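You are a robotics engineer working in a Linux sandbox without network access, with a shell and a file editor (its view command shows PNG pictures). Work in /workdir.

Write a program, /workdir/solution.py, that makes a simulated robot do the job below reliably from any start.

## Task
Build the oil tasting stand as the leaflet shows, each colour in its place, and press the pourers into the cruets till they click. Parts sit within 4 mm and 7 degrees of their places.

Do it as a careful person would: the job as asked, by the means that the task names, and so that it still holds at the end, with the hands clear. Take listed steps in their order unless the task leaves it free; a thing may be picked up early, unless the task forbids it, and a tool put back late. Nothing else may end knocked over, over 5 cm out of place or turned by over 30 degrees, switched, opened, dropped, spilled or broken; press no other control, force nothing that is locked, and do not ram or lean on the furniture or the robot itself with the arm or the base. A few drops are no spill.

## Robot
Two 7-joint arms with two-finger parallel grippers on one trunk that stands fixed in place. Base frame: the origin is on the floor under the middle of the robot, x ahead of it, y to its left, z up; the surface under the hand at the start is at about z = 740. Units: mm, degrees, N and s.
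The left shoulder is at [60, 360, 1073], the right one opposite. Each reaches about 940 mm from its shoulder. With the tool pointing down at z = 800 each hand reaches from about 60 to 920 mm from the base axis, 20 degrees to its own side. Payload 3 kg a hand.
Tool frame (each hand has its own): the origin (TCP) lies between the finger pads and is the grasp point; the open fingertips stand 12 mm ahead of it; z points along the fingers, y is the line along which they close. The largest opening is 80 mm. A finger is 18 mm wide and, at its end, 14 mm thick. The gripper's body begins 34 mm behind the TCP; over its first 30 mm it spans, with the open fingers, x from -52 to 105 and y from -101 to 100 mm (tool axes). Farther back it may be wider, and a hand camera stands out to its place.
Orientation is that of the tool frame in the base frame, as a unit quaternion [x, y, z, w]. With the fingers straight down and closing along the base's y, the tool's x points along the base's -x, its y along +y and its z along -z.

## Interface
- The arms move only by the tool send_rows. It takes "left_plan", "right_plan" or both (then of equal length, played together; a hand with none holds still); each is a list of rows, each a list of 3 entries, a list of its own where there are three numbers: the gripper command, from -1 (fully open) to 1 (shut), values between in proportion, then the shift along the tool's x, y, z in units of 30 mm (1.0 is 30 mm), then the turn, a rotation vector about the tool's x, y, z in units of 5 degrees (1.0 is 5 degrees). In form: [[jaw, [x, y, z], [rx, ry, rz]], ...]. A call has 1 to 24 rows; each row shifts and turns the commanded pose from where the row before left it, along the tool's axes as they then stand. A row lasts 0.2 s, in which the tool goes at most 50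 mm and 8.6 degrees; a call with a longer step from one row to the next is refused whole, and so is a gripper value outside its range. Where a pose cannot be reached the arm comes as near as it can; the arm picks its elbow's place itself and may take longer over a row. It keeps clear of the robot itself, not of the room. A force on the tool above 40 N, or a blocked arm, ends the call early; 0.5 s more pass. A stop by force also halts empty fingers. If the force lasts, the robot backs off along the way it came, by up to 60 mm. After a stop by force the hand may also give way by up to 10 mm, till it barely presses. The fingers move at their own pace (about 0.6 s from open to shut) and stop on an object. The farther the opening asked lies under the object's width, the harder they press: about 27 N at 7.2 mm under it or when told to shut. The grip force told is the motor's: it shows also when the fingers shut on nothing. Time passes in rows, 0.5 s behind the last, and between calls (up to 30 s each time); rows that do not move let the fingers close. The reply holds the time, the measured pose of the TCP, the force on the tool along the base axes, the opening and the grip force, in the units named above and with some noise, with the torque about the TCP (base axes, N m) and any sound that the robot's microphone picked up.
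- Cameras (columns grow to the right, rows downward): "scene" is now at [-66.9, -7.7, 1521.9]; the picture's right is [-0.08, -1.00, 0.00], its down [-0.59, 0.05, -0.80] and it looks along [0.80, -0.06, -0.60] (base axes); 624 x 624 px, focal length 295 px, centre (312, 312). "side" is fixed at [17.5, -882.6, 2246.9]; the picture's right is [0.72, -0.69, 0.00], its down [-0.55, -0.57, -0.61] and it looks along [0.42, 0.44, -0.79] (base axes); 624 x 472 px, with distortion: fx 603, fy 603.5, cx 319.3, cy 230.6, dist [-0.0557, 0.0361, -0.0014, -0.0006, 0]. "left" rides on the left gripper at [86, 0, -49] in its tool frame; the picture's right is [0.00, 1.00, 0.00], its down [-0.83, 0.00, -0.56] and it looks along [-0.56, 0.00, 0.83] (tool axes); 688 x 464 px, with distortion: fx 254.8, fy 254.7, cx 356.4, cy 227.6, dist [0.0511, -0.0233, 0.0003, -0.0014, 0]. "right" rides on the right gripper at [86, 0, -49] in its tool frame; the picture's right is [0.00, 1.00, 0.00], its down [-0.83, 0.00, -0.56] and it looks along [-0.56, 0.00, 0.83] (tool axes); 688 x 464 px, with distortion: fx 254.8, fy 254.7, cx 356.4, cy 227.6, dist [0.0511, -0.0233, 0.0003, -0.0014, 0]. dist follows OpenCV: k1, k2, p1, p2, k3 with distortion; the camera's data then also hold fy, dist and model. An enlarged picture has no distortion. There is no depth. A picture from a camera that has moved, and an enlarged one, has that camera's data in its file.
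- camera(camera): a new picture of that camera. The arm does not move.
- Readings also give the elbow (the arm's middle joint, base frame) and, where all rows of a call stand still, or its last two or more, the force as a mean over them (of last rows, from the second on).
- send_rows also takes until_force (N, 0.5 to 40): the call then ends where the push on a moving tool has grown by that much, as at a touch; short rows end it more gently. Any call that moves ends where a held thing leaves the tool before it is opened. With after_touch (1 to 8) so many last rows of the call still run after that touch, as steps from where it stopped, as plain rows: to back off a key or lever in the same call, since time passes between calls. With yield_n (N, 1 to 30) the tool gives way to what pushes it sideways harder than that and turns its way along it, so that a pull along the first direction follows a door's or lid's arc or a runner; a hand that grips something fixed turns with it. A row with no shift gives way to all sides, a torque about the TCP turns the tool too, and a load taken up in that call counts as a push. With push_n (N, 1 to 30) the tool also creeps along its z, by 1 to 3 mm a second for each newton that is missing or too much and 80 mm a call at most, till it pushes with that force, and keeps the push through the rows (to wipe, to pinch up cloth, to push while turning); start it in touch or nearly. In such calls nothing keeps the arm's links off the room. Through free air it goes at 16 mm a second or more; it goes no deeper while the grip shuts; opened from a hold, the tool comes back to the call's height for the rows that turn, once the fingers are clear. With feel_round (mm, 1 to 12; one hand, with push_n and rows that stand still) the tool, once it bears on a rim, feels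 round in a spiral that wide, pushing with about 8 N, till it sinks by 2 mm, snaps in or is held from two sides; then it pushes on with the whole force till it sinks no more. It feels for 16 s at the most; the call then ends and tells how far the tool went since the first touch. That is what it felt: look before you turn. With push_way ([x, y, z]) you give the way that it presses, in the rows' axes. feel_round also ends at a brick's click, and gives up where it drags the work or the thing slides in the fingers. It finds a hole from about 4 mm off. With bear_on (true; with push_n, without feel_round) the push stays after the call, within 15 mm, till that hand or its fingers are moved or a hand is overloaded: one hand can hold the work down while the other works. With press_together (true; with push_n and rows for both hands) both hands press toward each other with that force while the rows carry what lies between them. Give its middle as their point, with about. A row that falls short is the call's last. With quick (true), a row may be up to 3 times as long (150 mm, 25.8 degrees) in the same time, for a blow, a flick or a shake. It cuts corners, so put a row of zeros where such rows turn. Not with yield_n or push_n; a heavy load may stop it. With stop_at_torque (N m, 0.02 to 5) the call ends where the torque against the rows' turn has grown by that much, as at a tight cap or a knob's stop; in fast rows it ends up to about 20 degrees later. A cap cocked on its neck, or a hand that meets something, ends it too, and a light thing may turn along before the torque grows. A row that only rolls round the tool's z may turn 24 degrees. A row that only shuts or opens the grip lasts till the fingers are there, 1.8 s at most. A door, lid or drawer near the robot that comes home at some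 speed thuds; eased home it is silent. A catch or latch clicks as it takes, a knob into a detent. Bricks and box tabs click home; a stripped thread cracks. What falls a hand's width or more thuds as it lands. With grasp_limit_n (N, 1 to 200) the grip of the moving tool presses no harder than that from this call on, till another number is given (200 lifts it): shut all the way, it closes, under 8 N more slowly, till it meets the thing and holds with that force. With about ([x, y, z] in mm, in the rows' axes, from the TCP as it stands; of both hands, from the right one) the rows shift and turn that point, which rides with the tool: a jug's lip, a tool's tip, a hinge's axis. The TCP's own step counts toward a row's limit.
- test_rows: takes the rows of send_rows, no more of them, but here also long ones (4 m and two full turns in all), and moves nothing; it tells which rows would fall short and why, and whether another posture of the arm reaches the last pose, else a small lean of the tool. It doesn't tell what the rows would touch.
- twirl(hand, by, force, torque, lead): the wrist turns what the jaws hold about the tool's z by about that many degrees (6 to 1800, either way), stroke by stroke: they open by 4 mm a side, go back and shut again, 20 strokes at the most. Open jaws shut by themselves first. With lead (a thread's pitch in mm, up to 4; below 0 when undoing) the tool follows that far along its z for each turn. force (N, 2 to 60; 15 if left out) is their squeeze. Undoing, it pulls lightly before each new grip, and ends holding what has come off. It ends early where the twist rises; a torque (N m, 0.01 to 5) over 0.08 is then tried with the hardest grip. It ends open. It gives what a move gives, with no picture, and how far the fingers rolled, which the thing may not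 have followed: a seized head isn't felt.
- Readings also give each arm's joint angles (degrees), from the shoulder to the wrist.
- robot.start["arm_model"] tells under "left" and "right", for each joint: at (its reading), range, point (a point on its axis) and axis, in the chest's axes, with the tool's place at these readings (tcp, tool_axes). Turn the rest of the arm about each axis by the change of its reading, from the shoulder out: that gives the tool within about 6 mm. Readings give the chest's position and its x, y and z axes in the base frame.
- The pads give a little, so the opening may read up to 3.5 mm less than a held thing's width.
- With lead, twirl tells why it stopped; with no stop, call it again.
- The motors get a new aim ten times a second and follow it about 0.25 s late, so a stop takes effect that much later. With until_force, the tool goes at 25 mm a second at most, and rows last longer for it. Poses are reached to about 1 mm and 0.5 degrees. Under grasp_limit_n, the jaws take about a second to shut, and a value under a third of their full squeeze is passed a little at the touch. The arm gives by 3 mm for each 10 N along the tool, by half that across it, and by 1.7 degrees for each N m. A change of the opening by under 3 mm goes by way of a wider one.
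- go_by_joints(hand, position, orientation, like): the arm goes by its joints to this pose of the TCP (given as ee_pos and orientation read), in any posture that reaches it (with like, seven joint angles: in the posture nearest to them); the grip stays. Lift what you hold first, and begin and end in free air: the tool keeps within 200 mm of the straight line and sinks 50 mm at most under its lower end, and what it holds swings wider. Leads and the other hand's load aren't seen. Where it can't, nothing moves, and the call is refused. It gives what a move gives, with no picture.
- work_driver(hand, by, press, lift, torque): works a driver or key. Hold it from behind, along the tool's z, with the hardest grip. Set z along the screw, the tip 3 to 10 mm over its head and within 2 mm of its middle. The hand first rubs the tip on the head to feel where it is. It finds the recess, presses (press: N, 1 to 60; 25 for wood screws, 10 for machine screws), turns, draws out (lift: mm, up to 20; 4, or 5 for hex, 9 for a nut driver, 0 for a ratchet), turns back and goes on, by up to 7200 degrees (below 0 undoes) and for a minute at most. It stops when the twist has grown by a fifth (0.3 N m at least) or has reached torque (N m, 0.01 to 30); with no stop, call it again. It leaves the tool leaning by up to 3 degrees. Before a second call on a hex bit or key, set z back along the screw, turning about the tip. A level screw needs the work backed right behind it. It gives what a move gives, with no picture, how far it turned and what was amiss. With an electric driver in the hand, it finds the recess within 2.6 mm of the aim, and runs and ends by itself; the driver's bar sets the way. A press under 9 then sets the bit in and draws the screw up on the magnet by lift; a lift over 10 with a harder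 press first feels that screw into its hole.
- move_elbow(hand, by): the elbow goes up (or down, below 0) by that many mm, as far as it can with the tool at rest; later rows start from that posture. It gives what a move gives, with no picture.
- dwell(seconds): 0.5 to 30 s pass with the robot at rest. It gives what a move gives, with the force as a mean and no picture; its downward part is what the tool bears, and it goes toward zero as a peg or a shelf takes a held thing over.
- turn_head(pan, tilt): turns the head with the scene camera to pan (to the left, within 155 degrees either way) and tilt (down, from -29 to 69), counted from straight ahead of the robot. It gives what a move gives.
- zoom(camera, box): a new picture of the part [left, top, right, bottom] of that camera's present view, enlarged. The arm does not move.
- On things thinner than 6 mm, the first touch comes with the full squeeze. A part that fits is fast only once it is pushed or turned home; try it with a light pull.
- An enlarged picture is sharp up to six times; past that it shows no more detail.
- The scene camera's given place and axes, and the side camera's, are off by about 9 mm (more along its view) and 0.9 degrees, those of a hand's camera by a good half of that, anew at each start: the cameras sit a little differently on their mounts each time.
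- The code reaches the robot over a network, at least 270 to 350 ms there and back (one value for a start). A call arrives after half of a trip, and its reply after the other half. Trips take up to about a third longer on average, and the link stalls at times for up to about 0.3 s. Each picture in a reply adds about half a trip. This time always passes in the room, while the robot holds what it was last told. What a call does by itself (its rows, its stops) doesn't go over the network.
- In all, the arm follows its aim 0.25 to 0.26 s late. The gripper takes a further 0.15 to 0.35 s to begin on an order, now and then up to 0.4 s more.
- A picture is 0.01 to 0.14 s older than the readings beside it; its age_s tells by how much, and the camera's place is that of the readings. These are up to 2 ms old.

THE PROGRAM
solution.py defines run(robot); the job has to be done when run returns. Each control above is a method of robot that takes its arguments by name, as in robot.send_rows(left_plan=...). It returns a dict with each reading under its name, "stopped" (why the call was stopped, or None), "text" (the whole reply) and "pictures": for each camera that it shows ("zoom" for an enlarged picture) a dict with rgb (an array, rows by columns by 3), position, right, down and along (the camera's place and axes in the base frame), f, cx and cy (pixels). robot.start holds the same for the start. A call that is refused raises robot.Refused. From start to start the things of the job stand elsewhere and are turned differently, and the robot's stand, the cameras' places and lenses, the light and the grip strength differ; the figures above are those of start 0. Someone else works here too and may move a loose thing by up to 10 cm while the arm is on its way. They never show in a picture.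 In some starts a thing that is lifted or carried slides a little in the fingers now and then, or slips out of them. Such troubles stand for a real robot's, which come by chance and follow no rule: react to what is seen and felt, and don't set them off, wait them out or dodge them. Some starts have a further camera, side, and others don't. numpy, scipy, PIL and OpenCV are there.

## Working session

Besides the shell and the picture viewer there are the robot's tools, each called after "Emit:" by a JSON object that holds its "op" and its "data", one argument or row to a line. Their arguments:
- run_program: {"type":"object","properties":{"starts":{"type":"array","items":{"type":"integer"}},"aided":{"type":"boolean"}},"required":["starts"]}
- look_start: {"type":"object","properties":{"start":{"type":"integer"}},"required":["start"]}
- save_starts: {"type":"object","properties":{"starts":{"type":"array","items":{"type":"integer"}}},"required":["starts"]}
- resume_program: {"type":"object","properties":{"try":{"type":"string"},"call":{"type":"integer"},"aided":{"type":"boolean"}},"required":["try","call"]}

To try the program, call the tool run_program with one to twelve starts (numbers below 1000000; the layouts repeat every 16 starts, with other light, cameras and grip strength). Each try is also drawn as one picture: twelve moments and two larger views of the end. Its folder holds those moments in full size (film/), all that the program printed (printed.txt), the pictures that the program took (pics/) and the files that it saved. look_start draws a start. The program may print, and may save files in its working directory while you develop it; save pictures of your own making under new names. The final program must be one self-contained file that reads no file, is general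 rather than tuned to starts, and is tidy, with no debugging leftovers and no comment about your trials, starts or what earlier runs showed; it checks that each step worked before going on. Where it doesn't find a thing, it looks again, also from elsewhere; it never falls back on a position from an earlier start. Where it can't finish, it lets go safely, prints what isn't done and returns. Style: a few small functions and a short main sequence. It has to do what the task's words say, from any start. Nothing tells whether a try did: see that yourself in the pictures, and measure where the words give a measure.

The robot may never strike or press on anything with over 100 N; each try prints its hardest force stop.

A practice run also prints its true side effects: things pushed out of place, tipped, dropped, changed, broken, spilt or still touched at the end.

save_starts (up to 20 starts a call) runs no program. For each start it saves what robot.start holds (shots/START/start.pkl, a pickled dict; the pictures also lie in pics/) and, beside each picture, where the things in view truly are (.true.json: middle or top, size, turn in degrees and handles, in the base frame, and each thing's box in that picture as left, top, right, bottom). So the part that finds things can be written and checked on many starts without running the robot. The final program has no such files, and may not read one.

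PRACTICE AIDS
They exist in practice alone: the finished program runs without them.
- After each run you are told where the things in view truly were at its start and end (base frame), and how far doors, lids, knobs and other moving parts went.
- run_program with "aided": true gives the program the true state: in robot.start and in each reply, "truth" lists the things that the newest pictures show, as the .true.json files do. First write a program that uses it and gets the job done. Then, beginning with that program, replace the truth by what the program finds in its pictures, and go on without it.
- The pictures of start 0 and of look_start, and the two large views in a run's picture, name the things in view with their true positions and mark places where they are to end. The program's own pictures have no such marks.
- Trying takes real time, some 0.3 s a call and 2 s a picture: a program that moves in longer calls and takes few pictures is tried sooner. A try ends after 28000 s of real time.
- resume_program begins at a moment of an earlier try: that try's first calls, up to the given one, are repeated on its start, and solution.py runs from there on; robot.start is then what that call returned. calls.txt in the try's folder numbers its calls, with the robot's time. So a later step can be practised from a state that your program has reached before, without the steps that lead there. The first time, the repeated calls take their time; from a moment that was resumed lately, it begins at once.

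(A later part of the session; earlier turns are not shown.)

```bash
cd /workdir && ls -la . src dev && cat src/a_geometry.py
```

```text
.:
total 104
drwxr-xr-x  9 agent agent  4096 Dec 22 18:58 .
drwxr-xr-x 22 root  root   4096 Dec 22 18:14 ..
-rw-r--r--  1 agent agent   559 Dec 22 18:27 ba0.pkl
-rw-r--r--  1 agent agent  4112 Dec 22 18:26 ba0.py
-rw-r--r--  1 agent agent  4221 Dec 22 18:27 ba1.py
-rw-r--r--  1 agent agent  1959 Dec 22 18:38 colours.py
drwxr-xr-x  2 agent agent  4096 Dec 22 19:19 dev
-rw-r--r--  1 agent agent  1568 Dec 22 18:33 dims.py
-rw-r--r--  1 agent agent  2191 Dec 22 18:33 explib.py
-rw-r--r--  1 agent agent  1843 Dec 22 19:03 lg.py
-rw-r--r--  1 agent agent  2675 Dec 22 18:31 meas.py
-rw-r--r--  1 agent agent   782 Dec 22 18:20 montage.py
drwxr-xr-x  2 agent agent  4096 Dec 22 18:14 pics
-rw-r--r--  1 agent agent  2030 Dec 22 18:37 plantest.py
drwxr-xr-x 17 agent agent  4096 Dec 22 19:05 runs
drwxr-xr-x 26 agent agent  4096 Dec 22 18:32 shots
-rw-r--r--  1 agent agent   325 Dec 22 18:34 showlog.py
-rw-r--r--  1 agent agent 14557 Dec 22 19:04 solution.py
drwxr-xr-x  2 agent agent  4096 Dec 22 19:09 src
drwxr-xr-x  3 agent agent  4096 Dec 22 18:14 start0
drwxr-xr-x  2 agent agent  4096 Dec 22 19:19 v

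dev:
total 72
drwxr-xr-x 2 agent agent  4096 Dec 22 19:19 .
drwxr-xr-x 9 agent agent  4096 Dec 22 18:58 ..
-rw-r--r-- 1 agent agent 10406 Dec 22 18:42 aided.py
-rw-r--r-- 1 agent agent  1811 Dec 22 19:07 colstats.py
-rw-r--r-- 1 agent agent  1874 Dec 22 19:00 exp1.py
-rw-r--r-- 1 agent agent  1029 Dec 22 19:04 exp2.py
-rw-r--r-- 1 agent agent  2447 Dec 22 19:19 offline.py
-rw-r--r-- 1 agent agent  1055 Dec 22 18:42 record.py
-rw-r--r-- 1 agent agent   389 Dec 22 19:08 t_cal.py
-rw-r--r-- 1 agent agent  1388 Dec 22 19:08 t_cal2.py
-rw-r--r-- 1 agent agent  2142 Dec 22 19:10 t_dims.py
-rw-r--r-- 1 agent agent   271 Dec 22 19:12 t_leaf.py
-rw-r--r-- 1 agent agent   856 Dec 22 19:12 t_leaf2.py
-rw-r--r-- 1 agent agent  1313 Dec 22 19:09 t_parts.py
-rw-r--r-- 1 agent agent  1368 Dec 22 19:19 t_survey.py
-rw-r--r-- 1 agent agent   774 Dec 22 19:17 t_track.py

src:
total 44
drwxr-xr-x 2 agent agent  4096 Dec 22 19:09 .
drwxr-xr-x 9 agent agent  4096 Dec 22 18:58 ..
-rw-r--r-- 1 agent agent 10457 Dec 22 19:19 a_geometry.py
-rw-r--r-- 1 agent agent  1593 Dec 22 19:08 b0_camera.py
-rw-r--r-- 1 agent agent 11704 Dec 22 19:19 b1_view.py
-rw-r--r-- 1 agent agent  2947 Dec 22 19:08 c_plan.py
-rw-r--r-- 1 agent agent  3251 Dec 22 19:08 d_arm.py
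"""Builds the oil tasting stand in the order of its leaflet. Lengths in mm, angles in degrees."""
import itertools
from collections import namedtuple

import cv2
import numpy as np
from scipy.optimize import least_squares
from scipy.spatial import ConvexHull
from scipy.spatial.distance import cdist
from scipy.spatial.transform import Rotation


class Trouble(Exception):
    """A step went wrong; the text says how."""


# ---------------------------------------------------------------- poses (4 x 4 matrices)

def shift(x=0.0, y=0.0, z=0.0):
    pose = np.eye(4)
    pose[:3, 3] = x, y, z
    return pose


def turn(x=0.0, y=0.0, z=0.0):
    pose = np.eye(4)
    pose[:3, :3] = cv2.Rodrigues(np.radians([x, y, z], dtype=float))[0]
    return pose


def nudge(six):
    return shift(*six[:3]) @ turn(*six[3:])


def inv(pose):
    return np.linalg.inv(pose)


def apply(pose, points):
    return points @ pose[:3, :3].T + pose[:3, 3]


def rotvec(pose):
    return Rotation.from_matrix(pose[:3, :3]).as_rotvec(degrees=True)


def heading(pose):
    return np.degrees(np.arctan2(pose[1, 0], pose[0, 0]))


def lean(pose):
    return np.degrees(np.arccos(np.clip(pose[2, 2], -1, 1)))


def wrap(angle, period=360):
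    return (angle + period / 2) % period - period / 2


def distance(a, b):
    return np.linalg.norm(a[:3, 3] - b[:3, 3])


def at_height(pose, z):
    return shift(z=z - pose[2, 3]) @ pose


def upright(pose):
    return shift(*pose[:3, 3]) @ turn(z=heading(pose))


def between(a, b, step, angle=8.0):
    """Evenly spaced poses from a (left out) to b."""
    spin = rotvec(inv(a) @ b)
    count = int(np.ceil(max(distance(a, b) / step, np.linalg.norm(spin) / angle, 1)))
    return [shift(*(b - a)[:3, 3] * t) @ a @ turn(*spin * t) for t in np.arange(1, count + 1) / count]


def attitude(azimuth, pitch):
    """Fingers down, then pitched toward the azimuth; the camera rides on the far side."""
    return turn(z=azimuth) @ turn(y=-pitch) @ turn(x=180)


# ---------------------------------------------------------------- shapes
# A solid is convex: a stack of level rings. A thing's origin is the middle of its foot,
# with x pointing away from the person who faces it.

def circle(radius, z, x=0.0, y=0.0):
    a = np.linspace(0, 2 * np.pi, 48, endpoint=False)
    return np.c_[x + radius * np.cos(a), y + radius * np.sin(a), np.full(len(a), z)]


def oblong(depth, width, z, x=0.0, y=0.0, bevel=0.01):
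    a, b = depth / 2, width / 2
    half = [(a, bevel - b), (a, b - bevel), (a - bevel, b), (bevel - a, b)]
    return np.array([(x + s * u, y + s * v, z) for s in (1, -1) for u, v in half])


def turned(*profile, x=0.0):
    return np.array([circle(radius, z, x) for radius, z in profile])


def block(depth, width, low, high, bevel=0.01, x=0.0, y=0.0):
    return np.array([oblong(depth, width, z, x, y, bevel) for z in (low, high)])


def resample(ring, step):
    """Points at even steps round a closed polygon, and the side that each lies on."""
    sides = np.roll(ring, -1, 0) - ring
    lengths = np.linalg.norm(sides, axis=1)
    ends = np.cumsum(lengths)
    count = max(int(ends[-1] / step), 1)
    at = (np.arange(count) + 0.5) * ends[-1] / count
    side = np.minimum(np.searchsorted(ends, at), len(ring) - 1)
    share = 1 - (ends[side] - at) / np.maximum(lengths[side], 1e-9)
    return side, share


def on_ring(ring, side, share):
    return ring[side] + share[:, None] * (ring[(side + 1) % len(ring)] - ring[side])


def unit(vectors):
    return vectors / np.maximum(np.linalg.norm(vectors, axis=-1, keepdims=True), 1e-9)


def edges_of(solid, step):
    """Points along a solid's edges, each with the edge's direction and the normals of its two faces."""
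    along, rising = np.roll(solid, -1, 1) - solid, solid[1:] - solid[:-1]
    cap = np.broadcast_to((0.0, 0.0, 1.0), solid[:1].shape)
    faces = np.concatenate([-cap, unit(np.cross(along[1:] + along[:-1], rising)), cap])
    rows = []
    for level, ring in enumerate(solid):
        side, share = resample(ring, step)
        rows.append(np.stack([on_ring(ring, side, share), along[level, side], *faces[level:level + 2, side]], 1))
    for level, up in enumerate(rising):
        count = round(np.linalg.norm(up, axis=1).mean() / step)
        rows += [np.stack([solid[level] + up * (k + 0.5) / count, up, faces[level + 1],
                           np.roll(faces[level + 1], 1, 0)], 1) for k in range(count)]
    return np.concatenate(rows)


class Shape:
    """Solids, and the rims of the holes in their top faces."""

    def __init__(self, solids, rims=(), step=2.0):
        self.corners = np.concatenate([solid.reshape(-1, 3) for solid in solids])
        self.height = self.corners[:, 2].max()
        self.boxes = np.array([(solid.min((0, 1)), solid.max((0, 1))) for solid in solids])
        self.hulls = [np.unique(ConvexHull(solid.reshape(-1, 3)).equations.round(3), axis=0) for solid in solids]
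        self.edges = np.concatenate([edges_of(solid, step) for solid in solids]
                                    + [edges_of(rim[None], step) * [[1], [1], [0], [0]] for rim in rims])
        rings = [low + (high - low) * t for solid in solids for low, high in zip(solid, solid[1:])
                 for t in np.linspace(1, 0, int(np.abs(high - low).max() / 6) + 1, endpoint=False)]
        self.skin = np.concatenate([on_ring(ring, *resample(ring, 6)) for ring in rings])
        cloud = np.random.default_rng(0).uniform(self.corners.min(0), self.corners.max(0), (2000, 3))
        inside = np.any([(cloud @ hull[:, :3].T + hull[:, 3] < -2).all(1) for hull in self.hulls], axis=0)
        self.core = cloud[inside][:40]

    def hides(self, eye, points, grown):
        """Which points this shape, grown by a margin, hides from the eye."""
        hidden = np.zeros(len(points), bool)
        for hull in self.hulls:
            start, end = hull[:, :3] @ eye + hull[:, 3] - grown, points @ hull[:, :3].T + hull[:, 3] - grown
            crossing = start / (start - end + 1e-12)
            enters, leaves = np.where(end < start, crossing, 0).max(1), np.where(end < start, 1, crossing).min(1)
            hidden |= np.maximum(enters, 0) < np.minimum(leaves, 1)
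        return hidden

    def outline(self, eye):
        """The points on the edges that show to the eye, and the edges' directions."""
        points, along, one, other = self.edges.transpose(1, 0, 2)
        facing = [((eye - points) * normal).sum(1) >= 0 for normal in (one, other)]
        shown = np.flatnonzero((facing[0] != facing[1]) | (facing[0] & ((one * other).sum(1) < 0.75)))
        shown = shown[~self.hides(eye, points[shown], -0.3)]
        return points[shown], unit(along[shown])


# ---------------------------------------------------------------- the kit

LANES = (102, 34, -34, -102)                # left to right, on the board
BOARD_TOP, SEAT_DEPTH = 24.0, 14.0
SEAT = BOARD_TOP - SEAT_DEPTH
BOARD = Shape([block(188, 360, 2, BOARD_TOP)],
              [oblong(7.2, 45.2, BOARD_TOP, -80, y) for y in LANES]
              + [circle(24.9, BOARD_TOP, -34, y) for y in LANES]
              + [oblong(25, 25, BOARD_TOP, 36, y) for y in (156, -156)] + [oblong(14.8, 25, BOARD_TOP, 79)], 4.0)
TILE = Shape([block(6, 43.1, 0, 40)])
DISH = Shape([turned((22.7, 0), (24.2, 1.5), (24.2, 28.3), (22.9, 29.4))], [circle(20.7, 29.4)])
POST = Shape([block(24, 24, 0, 64, 0.5), turned((4, 64), (4, 81), (2.8, 83.5), (1, 84.5))])
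RAIL = Shape([block(57.2, 344, 0, 10)],
             [circle(23.3, 10, 0, y) for y in LANES] + [circle(4.8, 10, 0, y) for y in (156, -156)], 4.0)
CRUET = Shape([turned((20.7, 0), (21.7, 1), (21.7, 75), (19.6, 84.5), (12, 96)), turned((12, 96), (12, 115))],
              [circle(6.8, 115)])
POURER = Shape([turned((6, -13), (6, 0)), turned((11.1, 0), (11.1, 12.3)), turned((4.2, 12.3), (2.1, 44))], step=1.5)
SIGN = Shape([block(14, 24, 0, 177, 0.8), block(8, 130, 177, 221)], step=3.0)
# The leaflet leans back; its origin is under the middle of the row of discs in its plan of the stand.
LEAFLET = Shape([np.array([oblong(4, 424, 0, -15, 101), oblong(4, 424, 264, 135, 101)])], step=50.0)
DISC_HEIGHT, DISC_SIZE, DISC_PITCH = 30.8, 17.0, 25.1

# A grip: the point that the fingertips' lowest edge comes to, the thing's width there, the opening on the way,
# the ways that the hand may face and pitch, how much is against it, and how far the hand may lean to reach.
Grip = namedtuple("Grip", "at width opening azimuths pitches cost lean", defaults=(0, 0))
# A kind of part: its colour (None: that of its lane), the height at which it stands ready, in what rack, turned
# how (None: it is round), its grips, its seats on the board, and how far it goes in after the first touch.
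Kind = namedtuple("Kind", "name shape colour stands rack yaws grips seats entry")
ANY_WAY, PITCHES = range(-180, 180, 15), range(0, 60, 5)


def seats(x, ys, z):
    return [shift(x, y, z) for y in ys]


BASE = Kind("board", BOARD, "walnut", 0, None, range(-21, 22, 3), [], [], 0)
TILES = Kind("tile", TILE, None, 5, Shape([block(54, 58, -5, 12)]), range(-45, 46, 15),
             [Grip((0, 0, 18), 44, 58, [0], PITCHES), Grip((0, 0, 26), 44, 54, [0], PITCHES, 2)],
             seats(-80, LANES, SEAT), SEAT_DEPTH)
DISHES = Kind("dish", DISH, None, 0, None, None, [Grip((0, 0, 16.5), 47, 66, ANY_WAY, PITCHES)],
              seats(-34, LANES, SEAT), SEAT_DEPTH)
POSTS = Kind("post", POST, "oak", 0, None, range(-45, 45, 10),
             [Grip((0, 0, 42), 24, 44, [0, 90, -90], PITCHES), Grip((0, 0, 67), 8, 28, ANY_WAY, PITCHES, 4)],
             seats(36, (156, -156), SEAT), SEAT_DEPTH)
RAILS = Kind("rail", RAIL, "oak", 12, None, range(-16, 17, 2),
             [Grip((0, 0, 2.5), 22, 44, [0], PITCHES), Grip((0, -68, 2.5), 22, 44, [0], PITCHES, 4)],
             seats(36, [0], SEAT + 65), 20)
CRUETS = Kind("cruet", CRUET, None, 0, None, None, [Grip((0, 0, 96), 24, 46, ANY_WAY, PITCHES)],
              seats(36, LANES, BOARD_TOP), 61)
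POURERS = Kind("pourer", POURER, "steel", 18, Shape([block(36, 36, -18, 0)]), None,
               [Grip((0, 0, 2.5), 22, 40, ANY_WAY, PITCHES)], seats(36, LANES, BOARD_TOP + 115), 13)
SIGNS = Kind("sign", SIGN, "oak", 5, Shape([block(44, 54, -5, 20)]), range(-45, 46, 15),
             [Grip((0, side * 10, 188), 8, 34, [side * 90], range(-25, 10, 5), tip, tip)
              for side in (1, -1) for tip in (0, 2, 3, 4)], seats(79, [0], SEAT), SEAT_DEPTH)
STEPS = TILES, DISHES, POSTS, RAILS, CRUETS, POURERS, SIGNS
```

```bash
cd /workdir && cat src/b0_camera.py src/b1_view.py
```

```text
# ---------------------------------------------------------------- cameras

def camera_pose(picture):
    pose = shift(*picture["position"])
    pose[:3, :3] = Rotation.from_matrix(np.c_[picture["right"], picture["down"], picture["along"]]).as_matrix()
    return pose


class Camera:
    """A camera on the head or on a hand, and how far it sits off its given place."""

    def __init__(self, robot, name, picture, arm=None):
        self.robot, self.name, self.arm = robot, name, arm
        self.error, self.white = np.eye(4), None
        self.mount = inv(arm.pose) @ camera_pose(picture) if arm else camera_pose(picture)
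        self.f, self.centre = picture["f"], np.array([picture["cx"], picture["cy"]])
        self.size = np.array(picture["rgb"].shape[1::-1])

    def look(self, points=None, margin=0.0):
        """A picture, enlarged to hold the points with a margin round them."""
        low, high = np.zeros(2), self.size
        if points is not None:
            seen = apply(inv((self.arm.pose @ self.mount if self.arm else self.mount) @ self.error), points)
            depth = np.maximum(seen[:, 2:], 20)
            pixels, border = seen[:, :2] / depth * self.f + self.centre, margin / depth * self.f
            low, high = (pixels - border).min(0), (pixels + border).max(0)
        span = self.size * np.clip(((high - low) / self.size).max(), 1 / 6, 1)
        low = np.clip((low + high - span) / 2, 0, self.size - span)
        reply = self.robot.zoom(camera=self.name, box=[int(v) for v in (*low, *low + span)])
        return View(reply["pictures"]["zoom"], self)


# ---------------------------------------------------------------- seeing

HUES = {"yellow": (38, 64, 0.25), "green": (85, 175, 0.13), "red": (-25, 11, 0.3), "blue": (205, 245, 0.2),
        "oak": (24, 37, 0.33), "walnut": (9, 26, 0.18)}      # least hue, most hue, least saturation
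FAINT_EDGE = 0.015
TABLE = np.array([(x, y) for x in range(480, 1040, 3) for y in range(-640, 640, 3)], float)


def sample(image, pixels):
    flat = pixels.reshape(-1, 2).astype(np.float32)
    padded = np.resize(flat, (len(flat) // 1024 + 1, 1024, 2))
    values = cv2.remap(image, padded, None, cv2.INTER_LINEAR)
    return values.reshape(-1, *image.shape[2:])[:len(flat)].reshape(*pixels.shape[:-1], *image.shape[2:])


class View:
    """A picture, and the geometry that goes with it."""

    def __init__(self, picture, camera):
        self.camera, self.given = camera, camera_pose(picture)
        self.f, self.centre = picture["f"], np.array([picture["cx"], picture["cy"]]) - 0.5
        self.size = np.array(picture["rgb"].shape[1::-1])
        rgb = cv2.GaussianBlur(picture["rgb"].astype(np.float32), (0, 0), 1.0)
        if camera.white is None:
            grey = rgb[rgb.min(2) > 0.65 * rgb.max(2)]
            camera.white = np.median(grey[grey.sum(1) > np.median(grey.sum(1))], axis=0)
        self.rgb = rgb / camera.white
        light = 8 * (cv2.blur(self.rgb.mean(2), (7, 7))[..., None] + 0.2)
        dx, dy = cv2.Sobel(self.rgb, -1, 1, 0) / light, cv2.Sobel(self.rgb, -1, 0, 1) / light
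        self.slopes = np.dstack([(dx * dx).mean(2), (dy * dy).mean(2), (dx * dy).mean(2)])
        xx, yy, xy = cv2.split(self.slopes)
        self.grain = {0: np.dstack([xx - yy, 2 * xy]) / (xx + yy + FAINT_EDGE ** 2)[..., None]}
        self.own = camera.arm.outlines() if camera.arm else []

    @property
    def eye(self):
        return self.given @ self.camera.error

    def project(self, points, eye=None):
        seen = apply(inv(self.eye if eye is None else eye), points)
        return seen[..., :2] / np.maximum(seen[..., 2:], 1) * self.f + self.centre

    def scale(self, point):
        """Pixels to the mm at a point."""
        return self.f / max(apply(inv(self.eye), point)[2], 40)

    def shows(self, points, others):
        """Which points lie in the picture, and not behind the fingers or the others (shape, pose)."""
        pixels = self.project(points)
        shown = ((pixels > 3) & (pixels < self.size - 4)).all(1)
        for shape, pose in [*self.own, *others]:
            covered = self.project(apply(pose, shape.corners))
            near = shown & ((pixels > covered.min(0) - 8) & (pixels < covered.max(0) + 8)).all(1)
            if near.any():
                shown[near] = ~shape.hides(apply(inv(pose), self.eye[:3, 3]), apply(inv(pose), points[near]), 1.0)
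        return shown

    def outline(self, shape, pose, others):
        """The shape's points that should show as edges, their pixels, and the directions across them."""
        points, along = shape.outline(apply(inv(pose), self.eye[:3, 3]))
        shown = self.shows(apply(pose, points), others)
        points, along = points[shown], along[shown]
        pixels = self.project(apply(pose, points))
        return points, pixels, unit(self.project(apply(pose, points + along * 0.1)) - pixels)[:, ::-1] * (1, -1)

    def match(self, shape, pose, others, reach):
        """The outline's points, the directions across it, the edges met that way, and how plain they are."""
        points, pixels, across = self.outline(shape, pose, others)
        span = max(reach * self.scale(pose[:3, 3]), 1.5)
        steps = np.arange(-np.ceil(span) - 1, np.ceil(span) + 1.1, 0.5)
        xx, yy, xy = sample(self.slopes, pixels[:, None] + across[:, None] * steps[:, None]).transpose(2, 0, 1)
        a, b = across.T[:, :, None]
        strength = np.sqrt(np.maximum((a * a - b * b) * (xx - yy) + 4 * a * b * xy, 0))
        before, at, after = strength[:, :-2], strength[:, 1:-1], strength[:, 2:]
        worth = (at >= before) * (at > after) * at / (at + FAINT_EDGE) * np.exp(-0.5 * (steps[1:-1] / span) ** 2)
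        best = np.arange(len(points)), worth.argmax(1)
        between_steps = (before - after)[best] / np.minimum((before - 2 * at + after)[best], -1e-9) / 4
        offset = steps[1:-1][best[1]] + np.clip(between_steps, -0.5, 0.5)
        plain = (worth[best] > 0) * at[best] ** 2 / (at[best] ** 2 + FAINT_EDGE ** 2)
        return points, across, pixels + across * offset[:, None], plain

    def misfit(self, match, pose, eye=None):
        """How far each matched point lies from its edge, in shares of what is to be expected."""
        points, across, edges, _ = match
        expected = max(0.25 * self.scale(pose[:3, 3]), 0.4)
        return ((self.project(apply(pose, points), eye) - edges) * across).sum(1) / expected

    def support(self, shape, pose, others=()):
        """The share of the outline that the picture bears out."""
        match = self.match(shape, pose, others, 1.0)
        return (match[3] * np.exp(-(self.misfit(match, pose) / 3) ** 2)).sum() / (len(match[3]) + 10)

    def mask(self, colour):
        hue, saturation, value = cv2.split(cv2.cvtColor(self.rgb, cv2.COLOR_RGB2HSV))
        if colour == "steel":
            usual = cv2.medianBlur((value * 128).clip(0, 255).astype(np.uint8), 61) / 128
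            return ((saturation < 0.25) & (np.abs(value - usual) > 0.18 * usual)).astype(np.float32)
        low, high, least = HUES[colour]
        return (((hue - low) % 360 < high - low) & (saturation > least)).astype(np.float32)

    def likeness(self, shape, poses, others, blur):
        """For poses close to the first one: how well the outline lies on edges that run its way."""
        points, _, across = self.outline(shape, poses[0], others)
        every = slice(None, None, len(points) // 150 + 1)
        sigma = np.ceil(2 * blur * self.scale(poses[0, :3, 3])) / 2
        if sigma not in self.grain:
            self.grain[sigma] = cv2.GaussianBlur(self.grain[0], (0, 0), sigma)
        a, b = across[every].T
        met = sample(self.grain[sigma], self.project(placed(poses, points[every])))
        return (met * np.c_[a * a - b * b, 2 * a * b]).sum((1, 2)) / (len(a) + 10)


def placed(poses, points):
    return points @ poses[:, :3, :3].transpose(0, 2, 1) + poses[:, None, :3, 3]


def soften(misfit, weight):
    return np.sign(misfit) * np.sqrt(weight * np.log1p(misfit ** 2))


def settle(view, shape, pose, play, others=(), pivot=None):
    """Fits a pose to the edges. The play tells how far it may be off along and about the pivot's axes."""
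    pivot, play = pose if pivot is None else pivot, np.array(play, float)
    rest = inv(pivot) @ pose

    def moved(shares):
        return pivot @ nudge(shares * play) @ rest

    tries = np.r_[np.zeros((1, 6)), np.random.default_rng(0).uniform(-1, 1, (1500, 6))]
    scores = view.likeness(shape, np.array([moved(t) for t in tries]), others, 0.7)
    shares = tries[(scores * (1 - 0.15 * (tries[:, play > 0] ** 2).mean(1))).argmax()]
    for reach in (2.0, 1.2, 0.8, 0.8):
        match = view.match(shape, moved(shares), others, reach)
        shares = least_squares(lambda s: np.r_[soften(view.misfit(match, moved(s)), match[3]), 2 * s],
                               shares, max_nfev=12).x
    return moved(shares)


def find(view, kind, colour, table, others=()):
    """How plainly the picture shows a thing of this kind standing among the others, and its pose."""
    mask = view.mask(colour)
    for shape, pose in others:
        if shape is not BOARD:
            for corners in np.array_split(apply(pose, shape.corners), 2 if shape is SIGN else 1):
                cv2.fillConvexPoly(mask, cv2.convexHull(view.project(corners).astype(np.int32)), 0)
    spots = np.c_[TABLE, np.full(len(TABLE), table + kind.stands)]
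    spots = spots[sample(cv2.dilate(mask, np.ones((7, 7))), view.project(spots + kind.shape.core.mean(0))) > 0]
    guesses = []
    for yaw in kind.yaws or [0]:
        poses = np.tile(turn(z=yaw), (len(spots), 1, 1))
        poses[:, :3, 3] = spots
        cover = sample(mask, view.project(placed(poses, kind.shape.core))).mean(1)
        poses, cover = poses[cover > 0.2], cover[cover > 0.2]
        patches = (poses[:, :2, 3] // 60) @ (100, 1)
        for patch in np.unique(patches):
            near = poses[patches == patch]
            scores = view.likeness(kind.shape, near, racked(kind, near[0]), 1.2) * cover[patches == patch] ** 0.5
            guesses.append((scores.max(), near[scores.argmax()]))
    found = [(0.0, None)]
    for _, pose in sorted(guesses, key=lambda guess: -guess[0])[:4]:
        beside = [*others, *racked(kind, pose)]
        pose = settle(view, kind.shape, pose, (3, 3, 0, 0, 0, kind.yaws.step / 2 if kind.yaws else 0), beside)
        shown = view.shows(apply(pose, kind.shape.core), beside)
        cover = sample(mask, view.project(apply(pose, kind.shape.core[shown]))).sum() / (shown.sum() + 4)
        found.append((view.support(kind.shape, pose, beside) * min(cover / 0.5, 1), pose))
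    return max(found, key=lambda one: one[0])


def racked(kind, pose):
    return [(kind.rack, pose)] if kind.rack else []


def calibrate(sightings):
    """From views of the board, each with its rough pose: its true pose, and how the cameras sit on their mounts."""
    cameras = list({view.camera: None for view, _ in sightings})
    matches = [(view, view.match(BOARD, settle(view, BOARD, seen, (4, 4, 6, 0.7, 0.7, 0.7)), (), 0.8))
               for view, seen in sightings]
    spreads = np.array([(5, 5, 5, 0.5, 0.5, 0.5) if camera.arm else (9, 9, 12, 0.9, 0.9, 0.9) for camera in cameras])

    def unpack(values):
        board = sightings[-1][1] @ shift(*values[:3]) @ turn(z=values[3])
        return board, dict(zip(cameras, map(nudge, values[4:].reshape(-1, 6) * spreads)))

    def misfits(values):
        board, errors = unpack(values)
        return np.concatenate([view.misfit(match, board, view.given @ errors[view.camera]) * match[3]
                               for view, match in matches] + [values[4:]])

    rough = least_squares(misfits, np.zeros(4 + spreads.size), loss="soft_l1").x
    board, errors = unpack(least_squares(misfits, rough, loss="cauchy").x)
    for camera in cameras:
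        camera.error = errors[camera]
    return board


def read_leaflet(view, table):
    """The colours from left to right in the leaflet's plan, and the leaflet's pose; None if the plan is not seen."""
    discs, dark = [], (view.rgb.max(2) < 0.75).astype(np.float32)
    for colour in ("yellow", "green", "red", "blue"):
        _, _, boxes, middles = cv2.connectedComponentsWithStats(view.mask(colour).astype(np.uint8))
        discs.append([])
        for (*_, width, height, area), middle in zip(boxes[1:], middles[1:]):
            ray = view.eye[:3, :3] @ np.r_[(middle - view.centre) / view.f, 1]
            place = view.eye[:3, 3] + ray * (table + DISC_HEIGHT - view.eye[2, 3]) / ray[2]
            size = DISC_SIZE * view.scale(place)
            rim = sample(dark, middle + circle(0.75 * size, 0)[:, :2]).mean()
            if 0.7 < width / size < 1.35 and area > 0.65 * width * height > 0.3 * size ** 2 and rim > 0.7:
                discs[-1].append((colour, place))
    for row in itertools.product(*discs):
        colours, places = zip(*sorted(row, key=lambda disc: -disc[1][1]))
        across = (places[0] - places[3]) / 3
        if abs(np.linalg.norm(across) - DISC_PITCH) < 2 and np.abs(np.diff(places, axis=0) + across).max() < 3:
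            middle = np.mean(places, axis=0)
            return colours, shift(*middle[:2], table) @ turn(z=np.degrees(np.arctan2(-across[0], across[1])))
    return None
```

```bash
cd /workdir && cat src/c_plan.py src/d_arm.py dev/record.py
```

```text
# ---------------------------------------------------------------- room for the hand

HAND_BOXES = np.array([
    [(-22, -102, -50), (22, 102, -34)], [(-32, -104, -98), (32, 104, -50)],      # palm
    [(-52, -16, -82), (-28, 16, -40)], [(-48, -92, -160), (48, 92, -98)],        # its back, flange
    [(72, -15, -72), (105, 15, -34)], [(30, -7, -84), (75, 7, -58)]], float)     # camera, its stalk
FINGER_BOXES = np.array([[(-9, 0, -7), (9, 14, 12)], [(-10, 8, -15), (10, 20, -7)],
                         [(-11, 6, -34), (11, 26.5, -15)]], float)
FINGER = Shape([block(*(high - low)[:2], low[2], high[2], y=(low + high)[1] / 2) for low, high in FINGER_BOXES])
WRIST_BACK, WRIST_OFFSET, WRIST_RADIUS = 207.0, 88.0, 55.0
ARM_LENGTH = 712.0


def fingers(gap):
    one = FINGER_BOXES + (0, gap / 2, 0)
    return np.concatenate([one, np.sort(one * (1, -1, 1), axis=1)])


def box_distance(boxes, points):
    beyond = np.maximum(boxes[:, None, 0] - points, points - boxes[:, None, 1])
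    return (np.linalg.norm(np.maximum(beyond, 0), axis=2) + np.minimum(beyond.max(2), 0)).min(initial=99.0)


def wrist_balls(shoulder):
    """Middles of the balls that the wrist may fill, for a shoulder given in the tool's frame."""
    toward = np.degrees(np.arctan2(shoulder[1], shoulder[0]))
    joint = np.array([(WRIST_OFFSET, y, -WRIST_BACK) for y in (-70, 0, 70)])
    return np.concatenate([apply(turn(z=toward + swing), joint) for swing in (-25, 25)] + [[(0, 0, -WRIST_BACK)]])


def clearance(shoulder, poses, gap, obstacles, load=None):
    """The least distance of the hand, and of its load (shape, pose in the hand), from the obstacles' points."""
    boxes, least = np.concatenate([HAND_BOXES, fingers(gap)]), 99.0
    for pose in poses:
        points = apply(inv(pose), obstacles)
        near = points[(np.abs(points - (25, 0, -70)) < (110, 135, 115)).all(1)]
        wrist = cdist(wrist_balls(apply(inv(pose), shoulder)), points).min(initial=199.0) - WRIST_RADIUS
        least = min(least, wrist, box_distance(boxes, near))
        if load:
            least = min(least, box_distance(load[0].boxes, apply(inv(load[1]), points)))
        if least < 0:
            break
    return least


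def strain(shoulder, pose):
    """How awkward a pose is for the arm with this shoulder; infinite where it is out of reach."""
    x, y, z = apply(inv(pose), shoulder)
    stretch = np.hypot(np.hypot(x, y) - WRIST_OFFSET, z + WRIST_BACK)
    outward = pose[:2, 3] - shoulder[:2]
    azimuth = np.degrees(np.arctan2(pose[0, 1], -pose[1, 1]))
    roll = wrap(np.sign(shoulder[1]) * (azimuth - np.degrees(np.arctan2(outward[1], outward[0]))) - 60) + 60
    forward = np.degrees(np.arcsin(pose[:2, 2] @ outward / np.linalg.norm(outward)))
    if stretch > ARM_LENGTH or not -28 < roll < 140 or forward > 25 + (np.linalg.norm(outward) - 480) / 10:
        return np.inf
    return max(stretch - 680, 0) / 8 + abs(roll - 10) / 50 + max(-roll - 10, 0) / 10


# ---------------------------------------------------------------- the arms

WIDE_OPEN, SHUT = 80.0, 0.0


class Arm:
    """One arm: what it last read, where it is told to be, and its camera."""

    def __init__(self, robot, side):
        self.robot, self.side = robot, side
        outward = 1 if side == "left" else -1
        chest = np.array(robot.start["chest position"])
        self.shoulder = chest + (60, 360 * outward, 0) @ np.array(robot.start["chest axes"])
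        self.rest = shift(*self.shoulder + (500, 60 * outward, -25)) @ attitude(0, 25)
        self.read(robot.start)
        self.aim, self.opening = self.pose, WIDE_OPEN
        self.camera = Camera(robot, side, robot.start["pictures"][side], self)

    def read(self, reply):
        self.reply = reply
        self.pose = shift(*reply[self.side + "_ee_pos"])
        self.pose[:3, :3] = Rotation.from_quat(reply[self.side + "_orientation"]).as_matrix()
        self.gap = reply[self.side + "_finger_gap"]

    def outlines(self):
        """The fingers (shape, pose), as far as they hide things from the hand's camera."""
        return [(FINGER, self.pose @ turn(z=half) @ shift(y=self.gap / 2)) for half in (0, 180)]

    def play(self, poses, **options):
        """Sends the hand through the poses. Returns why it stopped early, or None."""
        for first in range(0, len(poses), 24):
            batch = poses[first:first + 24]
            steps = [inv(a) @ b for a, b in zip([self.aim] + batch, batch)]
            rows = [[1 - 2 * self.opening / WIDE_OPEN, (step[:3, 3] / 30).tolist(), (rotvec(step) / 5).tolist()]
                    for step in steps]
            self.read(self.robot.send_rows(**{self.side + "_plan": rows}, **options))
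            self.aim = batch[-1]
            if self.reply["stopped"]:
                self.aim = self.pose
                return self.reply["stopped"]
        return None

    def go(self, *goals, step=40.0):
        """Moves through free air by way of the goals, and comes to rest at the last."""
        poses = []
        for a, b in zip((self.aim,) + goals, goals):
            poses += between(a, b, step) + [b]
        for _ in range(3):
            stopped = self.play(poses + [goals[-1]])
            if stopped:
                raise Trouble(f"the {self.side} arm was stopped: {stopped}")
            if distance(self.pose, goals[-1]) < 1.6 and np.linalg.norm(rotvec(inv(self.pose) @ goals[-1])) < 0.8:
                return
            self.play([self.aim] * 2)
            self.aim = self.pose
            poses = between(self.pose, goals[-1], step)

    def lower(self, by, force):
        """Goes straight down till something pushes back with this force. Returns whether it did."""
        return bool(self.play(between(self.aim, shift(z=-by) @ self.aim, 5.0), until_force=force))

    def press(self, force, feel=None):
        """Pushes down; with feel, it feels that far round for a hole first."""
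        options = {"feel_round": feel} if feel else {}
        self.play([self.aim] * (3 if feel else 8), push_n=force, push_way=(-self.aim[2, :3]).tolist(), **options)
        self.aim = self.pose

    def grip(self, opening):
        self.opening = min(opening, WIDE_OPEN)
        self.play([self.aim])


import pickle, time, traceback
np.set_printoptions(suppress=True, precision=1, linewidth=170)
class Recorder:
    def __init__(s, robot):
        s._robot, s.start, s.Refused, s.log, s.tag, s.last = robot, robot.start, robot.Refused, [], None, robot.start
        s.log.append(('start', {}, s.strip(robot.start), None))
    def strip(s, r):
        r = dict(r); r['pictures'] = {k: {a: b for a, b in p.items() if a != 'rgb'} for k, p in r.get('pictures', {}).items()}
        return r
    def __getattr__(s, name):
        def call(**kw):
            r = getattr(s._robot, name)(**kw)
            s.log.append((name, kw, s.strip(r), s.tag)); s.last = r; s.tag = None
            return r
        return call
_run = run
def run(robot):
    global REC
    REC = Recorder(robot); t0 = time.process_time()
    try: _run(REC)
    except Exception: print(traceback.format_exc())
    finally:
        pickle.dump(REC.log, open('log.pkl', 'wb'))
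        print('calls', len(REC.log), 'robot time', REC.last.get('time_s'), 'cpu', round(time.process_time() - t0))
```

```bash
cd /workdir && cat dev/aided.py
```

```text
from collections import namedtuple
Grip = namedtuple("Grip", "at width opening azimuths pitches cost")
ALL_ROUND = range(-180, 180, 15)
PITCHES = range(0, 60, 5)
Kind = namedtuple("Kind", "name shape grips round seats entry free")
def seats(x, ys, z): return [shift(x, y, z) for y in ys]
KINDS = dict(
 tile=Kind("tile", TILE, [Grip((0,0,18),44,60,[0],PITCHES,0), Grip((0,0,26),44,54,[0],PITCHES,1.5)], False, seats(-80,LANES,10), 12, 15),
 dish=Kind("dish", DISH, [Grip((0,0,14),48,68,ALL_ROUND,PITCHES,0)], True, seats(-34,LANES,12), 10, 5),
 post=Kind("post", POST, [Grip((0,0,44),24,44,[0,90,-90],PITCHES,0), Grip((0,0,68.5),8,30,ALL_ROUND,PITCHES,4)], False, seats(36,(156,-156),5), 17, 5),
 rail=Kind("rail", RAIL, [Grip((0,0,1.5),22,46,[0],PITCHES,0),Grip((0,-68,1.5),22,46,[0],PITCHES,4)], False, seats(36,(0,),72), 18, 5),
 cruet=Kind("cruet", CRUET, [Grip((0,0,96),24,48,ALL_ROUND,PITCHES,0)], True, seats(36,LANES,22), 62, 5),
 pourer=Kind("pourer", POURER, [Grip((0,0,1.5),24,44,ALL_ROUND,PITCHES,0)], True, seats(36,LANES,137), 20, 20),
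 sign=Kind("sign", SIGN, [Grip((0,10*s,186),8,36,[90*s],range(-20,25,5),0) for s in (1,-1)], False, seats(79,(0,),5), 17, 25))

class View:
    def __init__(s, picture, camera): pass
class Part:
    def __init__(s, kind, name, pose): s.kind, s.name, s.pose = kind, name, pose
class World: pass
def tpose(t): return shift(*t['centre'][:2], t['foot_top_z'][0]) @ turn(z=t['yaw'] + 90)
def truth(part, near=None):
    c = [t for t in REC.last.get('truth', []) if t['name'] == part.name]
    if not c: return None
    near = part.pose if near is None else near
    return min(c, key=lambda t: distance(tpose(t), near))
def obstacles(w, part, near=None):
    o = np.concatenate([apply(p.pose, p.kind.shape.skin) for p in w.parts if p is not part] + [w.fixed])
    return o if near is None else o[np.linalg.norm(o[:, :2] - near[:2, 3], axis=1) < 330]
def awkwardness(arm, pose, opening, obs):
    cost = strain(arm.shoulder, pose)
    if cost < np.inf:
        room = clearance(arm.shoulder, [shift(z=z) @ pose for z in (0, 15, 30)], opening, obs)
        cost += max(10 - room, 0) / 2 if room > 1.5 else np.inf
    return cost
def choose(w, part, goal):
    here, there = obstacles(w, part, part.pose), obstacles(w, part, goal)
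    here, there = here[here[:,2]>part.pose[2,3]+14*(part.kind.name!='rail')+0.1], there[there[:,2]>763]
    best = (np.inf,)
    for arm, grip in itertools.product(w.arms, part.kind.grips):
        for pitch in grip.pitches:
            rise = 12 * np.cos(np.radians(pitch)) + 9 * abs(np.sin(np.radians(pitch)))
            tips = (0, -3) if part.kind.name == 'sign' else (0,)
            gs = [shift(*grip.at) @ shift(z=rise) @ attitude(a, pitch) for a in grip.azimuths]
            for tip in tips:
                tk = lambda g: shift(*(part.pose @ g)[:3,3]) @ turn(y=tip) @ shift(*-(part.pose @ g)[:3,3]) @ part.pose @ g
                take = np.array([awkwardness(arm, tk(g), grip.opening, here) for g in gs])
                if take.min() == np.inf: continue
                put = np.array([awkwardness(arm, goal @ g, grip.width + 8, there) for g in gs])
                i, j = (take.argmin(), put.argmin()) if part.kind.round else [(take + put).argmin()] * 2
                cost = take[i] + put[j] + grip.cost + abs(pitch - (20 if part.kind.name != 'sign' else -5)) / 20 + abs(tip) / 3
                if cost < best[0]: best = cost, arm, grip, tk(gs[i]), gs[j], (grip.azimuths[i], grip.azimuths[j], pitch)
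    if len(best) == 1: raise Trouble('no grasp for ' + part.name)
    print('  plan', part.name, part.pose[:3,3], round(best[0], 1), best[1].side, best[2].at, best[5])
    return best[1:5]
def at_height(pose, z): return shift(z=z - pose[2, 3]) @ pose
def travel(w, arm, goal, part=None, hold=None):
    for other in w.arms:
        if other is not arm and distance(other.aim, other.rest) > 20: travel(w, other, other.rest) if goal is not arm.rest else None
    obs = obstacles(w, part)
    for z in np.arange(max(arm.aim[2, 3], goal[2, 3]), 1150, 15):
        up, over = at_height(arm.aim, z), at_height(goal, z)
        if clearance(arm.shoulder, between(up, over, 15)[:-1], max(arm.opening, arm.gap), obs, part and (part.kind.shape, hold)) > 12: break
    arm.go(up, over, goal, step=25 if part else 40)
def look(arm, part, pose, tag, margin=25):
    REC.tag = dict(tag=tag, name=part.name, kind=part.kind.name, pose=pose, side=arm.side, hand=arm.pose, gap=arm.gap)
    arm.camera.look(apply(pose, part.kind.shape.corners), margin)
    t = truth(part, pose)
    if t: print('   ', tag, 'off', tpose(t)[:3, 3] - pose[:3, 3], round(wrap(t['yaw'] + 90 - heading(pose))), 'tilt', t['tilt'], 'gap', arm.gap, 'call', len(REC.log) - 1)
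    elif part.kind.name != 'pourer': print('   ', tag, 'not seen', 'gap', arm.gap)
    return t
def survey(w, first=False):
    for arm in w.arms:
        if distance(arm.aim, arm.rest) > 20: travel(w, arm, arm.rest)
    T = []
    for y0, y1 in ((-600, 500), (-600, -130), (-260, 200), (100, 520)):
        REC.tag = dict(tag='survey'); w.scene.look(np.array([(x, y, z) for x in (520, 1000) for y in (y0, y1) for z in (740, 860)]))
        T = T or REC.last['truth']
    REC.tag = dict(tag='leaflet'); w.scene.look(np.array([(x, y, z) for x in (950, 1030) for y in (-200, 260) for z in (740, 1020)]))
    if first: w.parts = [Part(KINDS[t['name'].split()[-1]], t['name'], tpose(t)) for t in T] + [Part(KINDS['pourer'], 'pourer', shift(x, 190, 756)) for x in (610, 666.7, 723.3, 780)]
    else:
        for p in w.parts:
            c = [t for t in T if t['name'] == p.name]
            if c:
                t = min(c, key=lambda t: distance(tpose(t), p.pose)); p.pose = tpose(t); p.tilt = t['tilt']
def report(arm, tag):
    r = arm.reply; s = arm.side
    print('   ', tag, arm.pose[:3, 3], 'F', r.get(s + '_mean force', r[s + '_force']), 'gap', arm.gap, r['stopped'], [v for k, v in r.items() if 'sound' in k or 'heard' in k or 'touch' in k])
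def fit(w, part, goal):
    kind = part.kind
    for _ in range(3):
        arm, grip, take, put = choose(w, part, goal)
        arm.opening = grip.opening
        up = kind.shape.height - grip.at[2] + 18
        travel(w, arm, shift(z=up) @ take)
        t = look(arm, part, part.pose, 'pre', 30)
        if kind.name == 'pourer': break
        if t is None: raise Trouble('gone')
        moved = distance(tpose(t), part.pose) > 2
        part.pose = tpose(t)
        if not moved: break
        print('  MOVED')
    if arm.lower(up, 8): report(arm, 'BUMP')
    arm.grip(SHUT)
    hold = inv(arm.pose) @ part.pose
    t = look(arm, part, part.pose, 'gripped', 12)
    if abs(arm.gap - grip.width) > 5: raise Trouble(f'missed {arm.gap}')
    if t: hold = inv(arm.pose) @ tpose(t)
    arm.go(shift(z=kind.free + 12) @ arm.aim, step=10)
    t = look(arm, part, arm.pose @ hold, 'lifted', 12)
    seat = goal @ put @ hold
    seat = goal @ turn(z=heading(inv(goal) @ seat) if kind.round else 0)
    travel(w, arm, shift(z=kind.entry + 12) @ seat @ inv(hold), part, hold)
    for _ in range(3):
        t = look(arm, part, arm.pose @ hold, 'hover', 12)
        if abs(arm.gap - grip.width) > 5: raise Trouble(f'lost {arm.gap}')
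        if t is None: break
        off = tpose(t)[:3, 3] - (arm.pose @ hold)[:3, 3]
        if np.linalg.norm(off) < 1.5: break
        hold = inv(arm.pose) @ shift(*off) @ arm.pose @ hold
        arm.go(shift(z=kind.entry + 12) @ seat @ inv(hold))
    height = lambda: (arm.pose @ hold)[2, 3] - seat[2, 3]
    arm.lower(kind.entry + 20, 6); report(arm, f'lowered {height():.1f}')
    if height() > (kind.entry - 6):
        arm.press(8, 3); report(arm, f'felt {height():.1f}')
        if height() > 2: arm.lower(height() + 5, 6); report(arm, f'lowered {height():.1f}')
    if kind.name == 'pourer':
        for f in (12, 20, 30):
            arm.press(f); report(arm, f'pressed {f} {height():.1f}'); print(arm.reply['text'][-200:] if 'lick' in arm.reply['text'] else '')
            if 'lick' in arm.reply['text']: break
    look(arm, part, arm.pose @ hold, 'down', 12)
    arm.grip(grip.width + 8)
    part.pose = seat
    arm.go(shift(z=kind.shape.height - grip.at[2] + 18) @ arm.aim, step=15)
    t = look(arm, part, seat, 'after', 20)
    if t: part.pose = tpose(t)
    if distance(part.pose, seat) > 9: raise Trouble('not seated')
def run(robot):
    w = World(); w.arms = [Arm(robot, s) for s in ('left', 'right')]; w.parts = []
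    w.board = shift(720, -50, 740)
    box = lambda x0, x1, y0, y1, z: np.array([(x, y, z) for x in np.arange(x0, x1 + 1, 6) for y in np.arange(y0, y1 + 1, 6)])
    w.fixed = np.concatenate([box(626, 814, -230, 130, 762), box(612, 818, -494, -436, 757), box(590, 800, 172, 208, 755), box(840,890,-412,-358,765)]
        + [box(955 + z * .26, 955 + z * .26, -185, 245, 740 + z) for z in range(0, 300, 10)])
    robot.turn_head(pan=-3, tilt=38)
    w.scene = Camera(robot, 'scene', robot.camera(camera='scene')['pictures']['scene'])
    for arm, s in zip(w.arms, (1, -1)):
        half = shift(*arm.rest[:3, 3]) @ attitude(90 * s, 0)
        arm.go(half, arm.rest)
    survey(w, True)
    for arm, s in zip(w.arms, (1, -1)):
        for x, y, z, az, pt in ((-110, 40, 210, 0, 30), (-60, 100, 160, 35, 15), (-120, 20, 150, -35, 40)):
            travel(w, arm, w.board @ shift(x, y * s, z) @ attitude(az * s, pt))
            REC.tag = dict(tag='board', side=arm.side, hand=arm.pose); arm.camera.look()
    names = 'lemon basil chilli garlic'.split()
    for kind in KINDS.values():
        todo = [p for p in w.parts if p.kind is kind]
        order = list(range(len(kind.seats)))
        if kind.name in ('cruet', 'pourer'): order.reverse()
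        for k in order:
            goal = w.board @ kind.seats[k]
            part = min(todo, key=lambda p: (names[k] not in p.name, distance(p.pose, goal))); todo.remove(part)
            for attempt in range(3):
                try:
                    fit(w, part, goal); break
                except Trouble as e:
                    print('TROUBLE', part.name, e)
                    for arm in w.arms:
                        if distance(arm.aim, arm.rest) > 20:
                            arm.grip(max(arm.gap + 8, 40)); arm.go(shift(z=40) @ arm.aim)
                    survey(w); print('  now', part.pose[:3, 3], 'tilt', getattr(part, 'tilt', None))
                    if getattr(part, 'tilt', 0) > 10: break
    survey(w)
```

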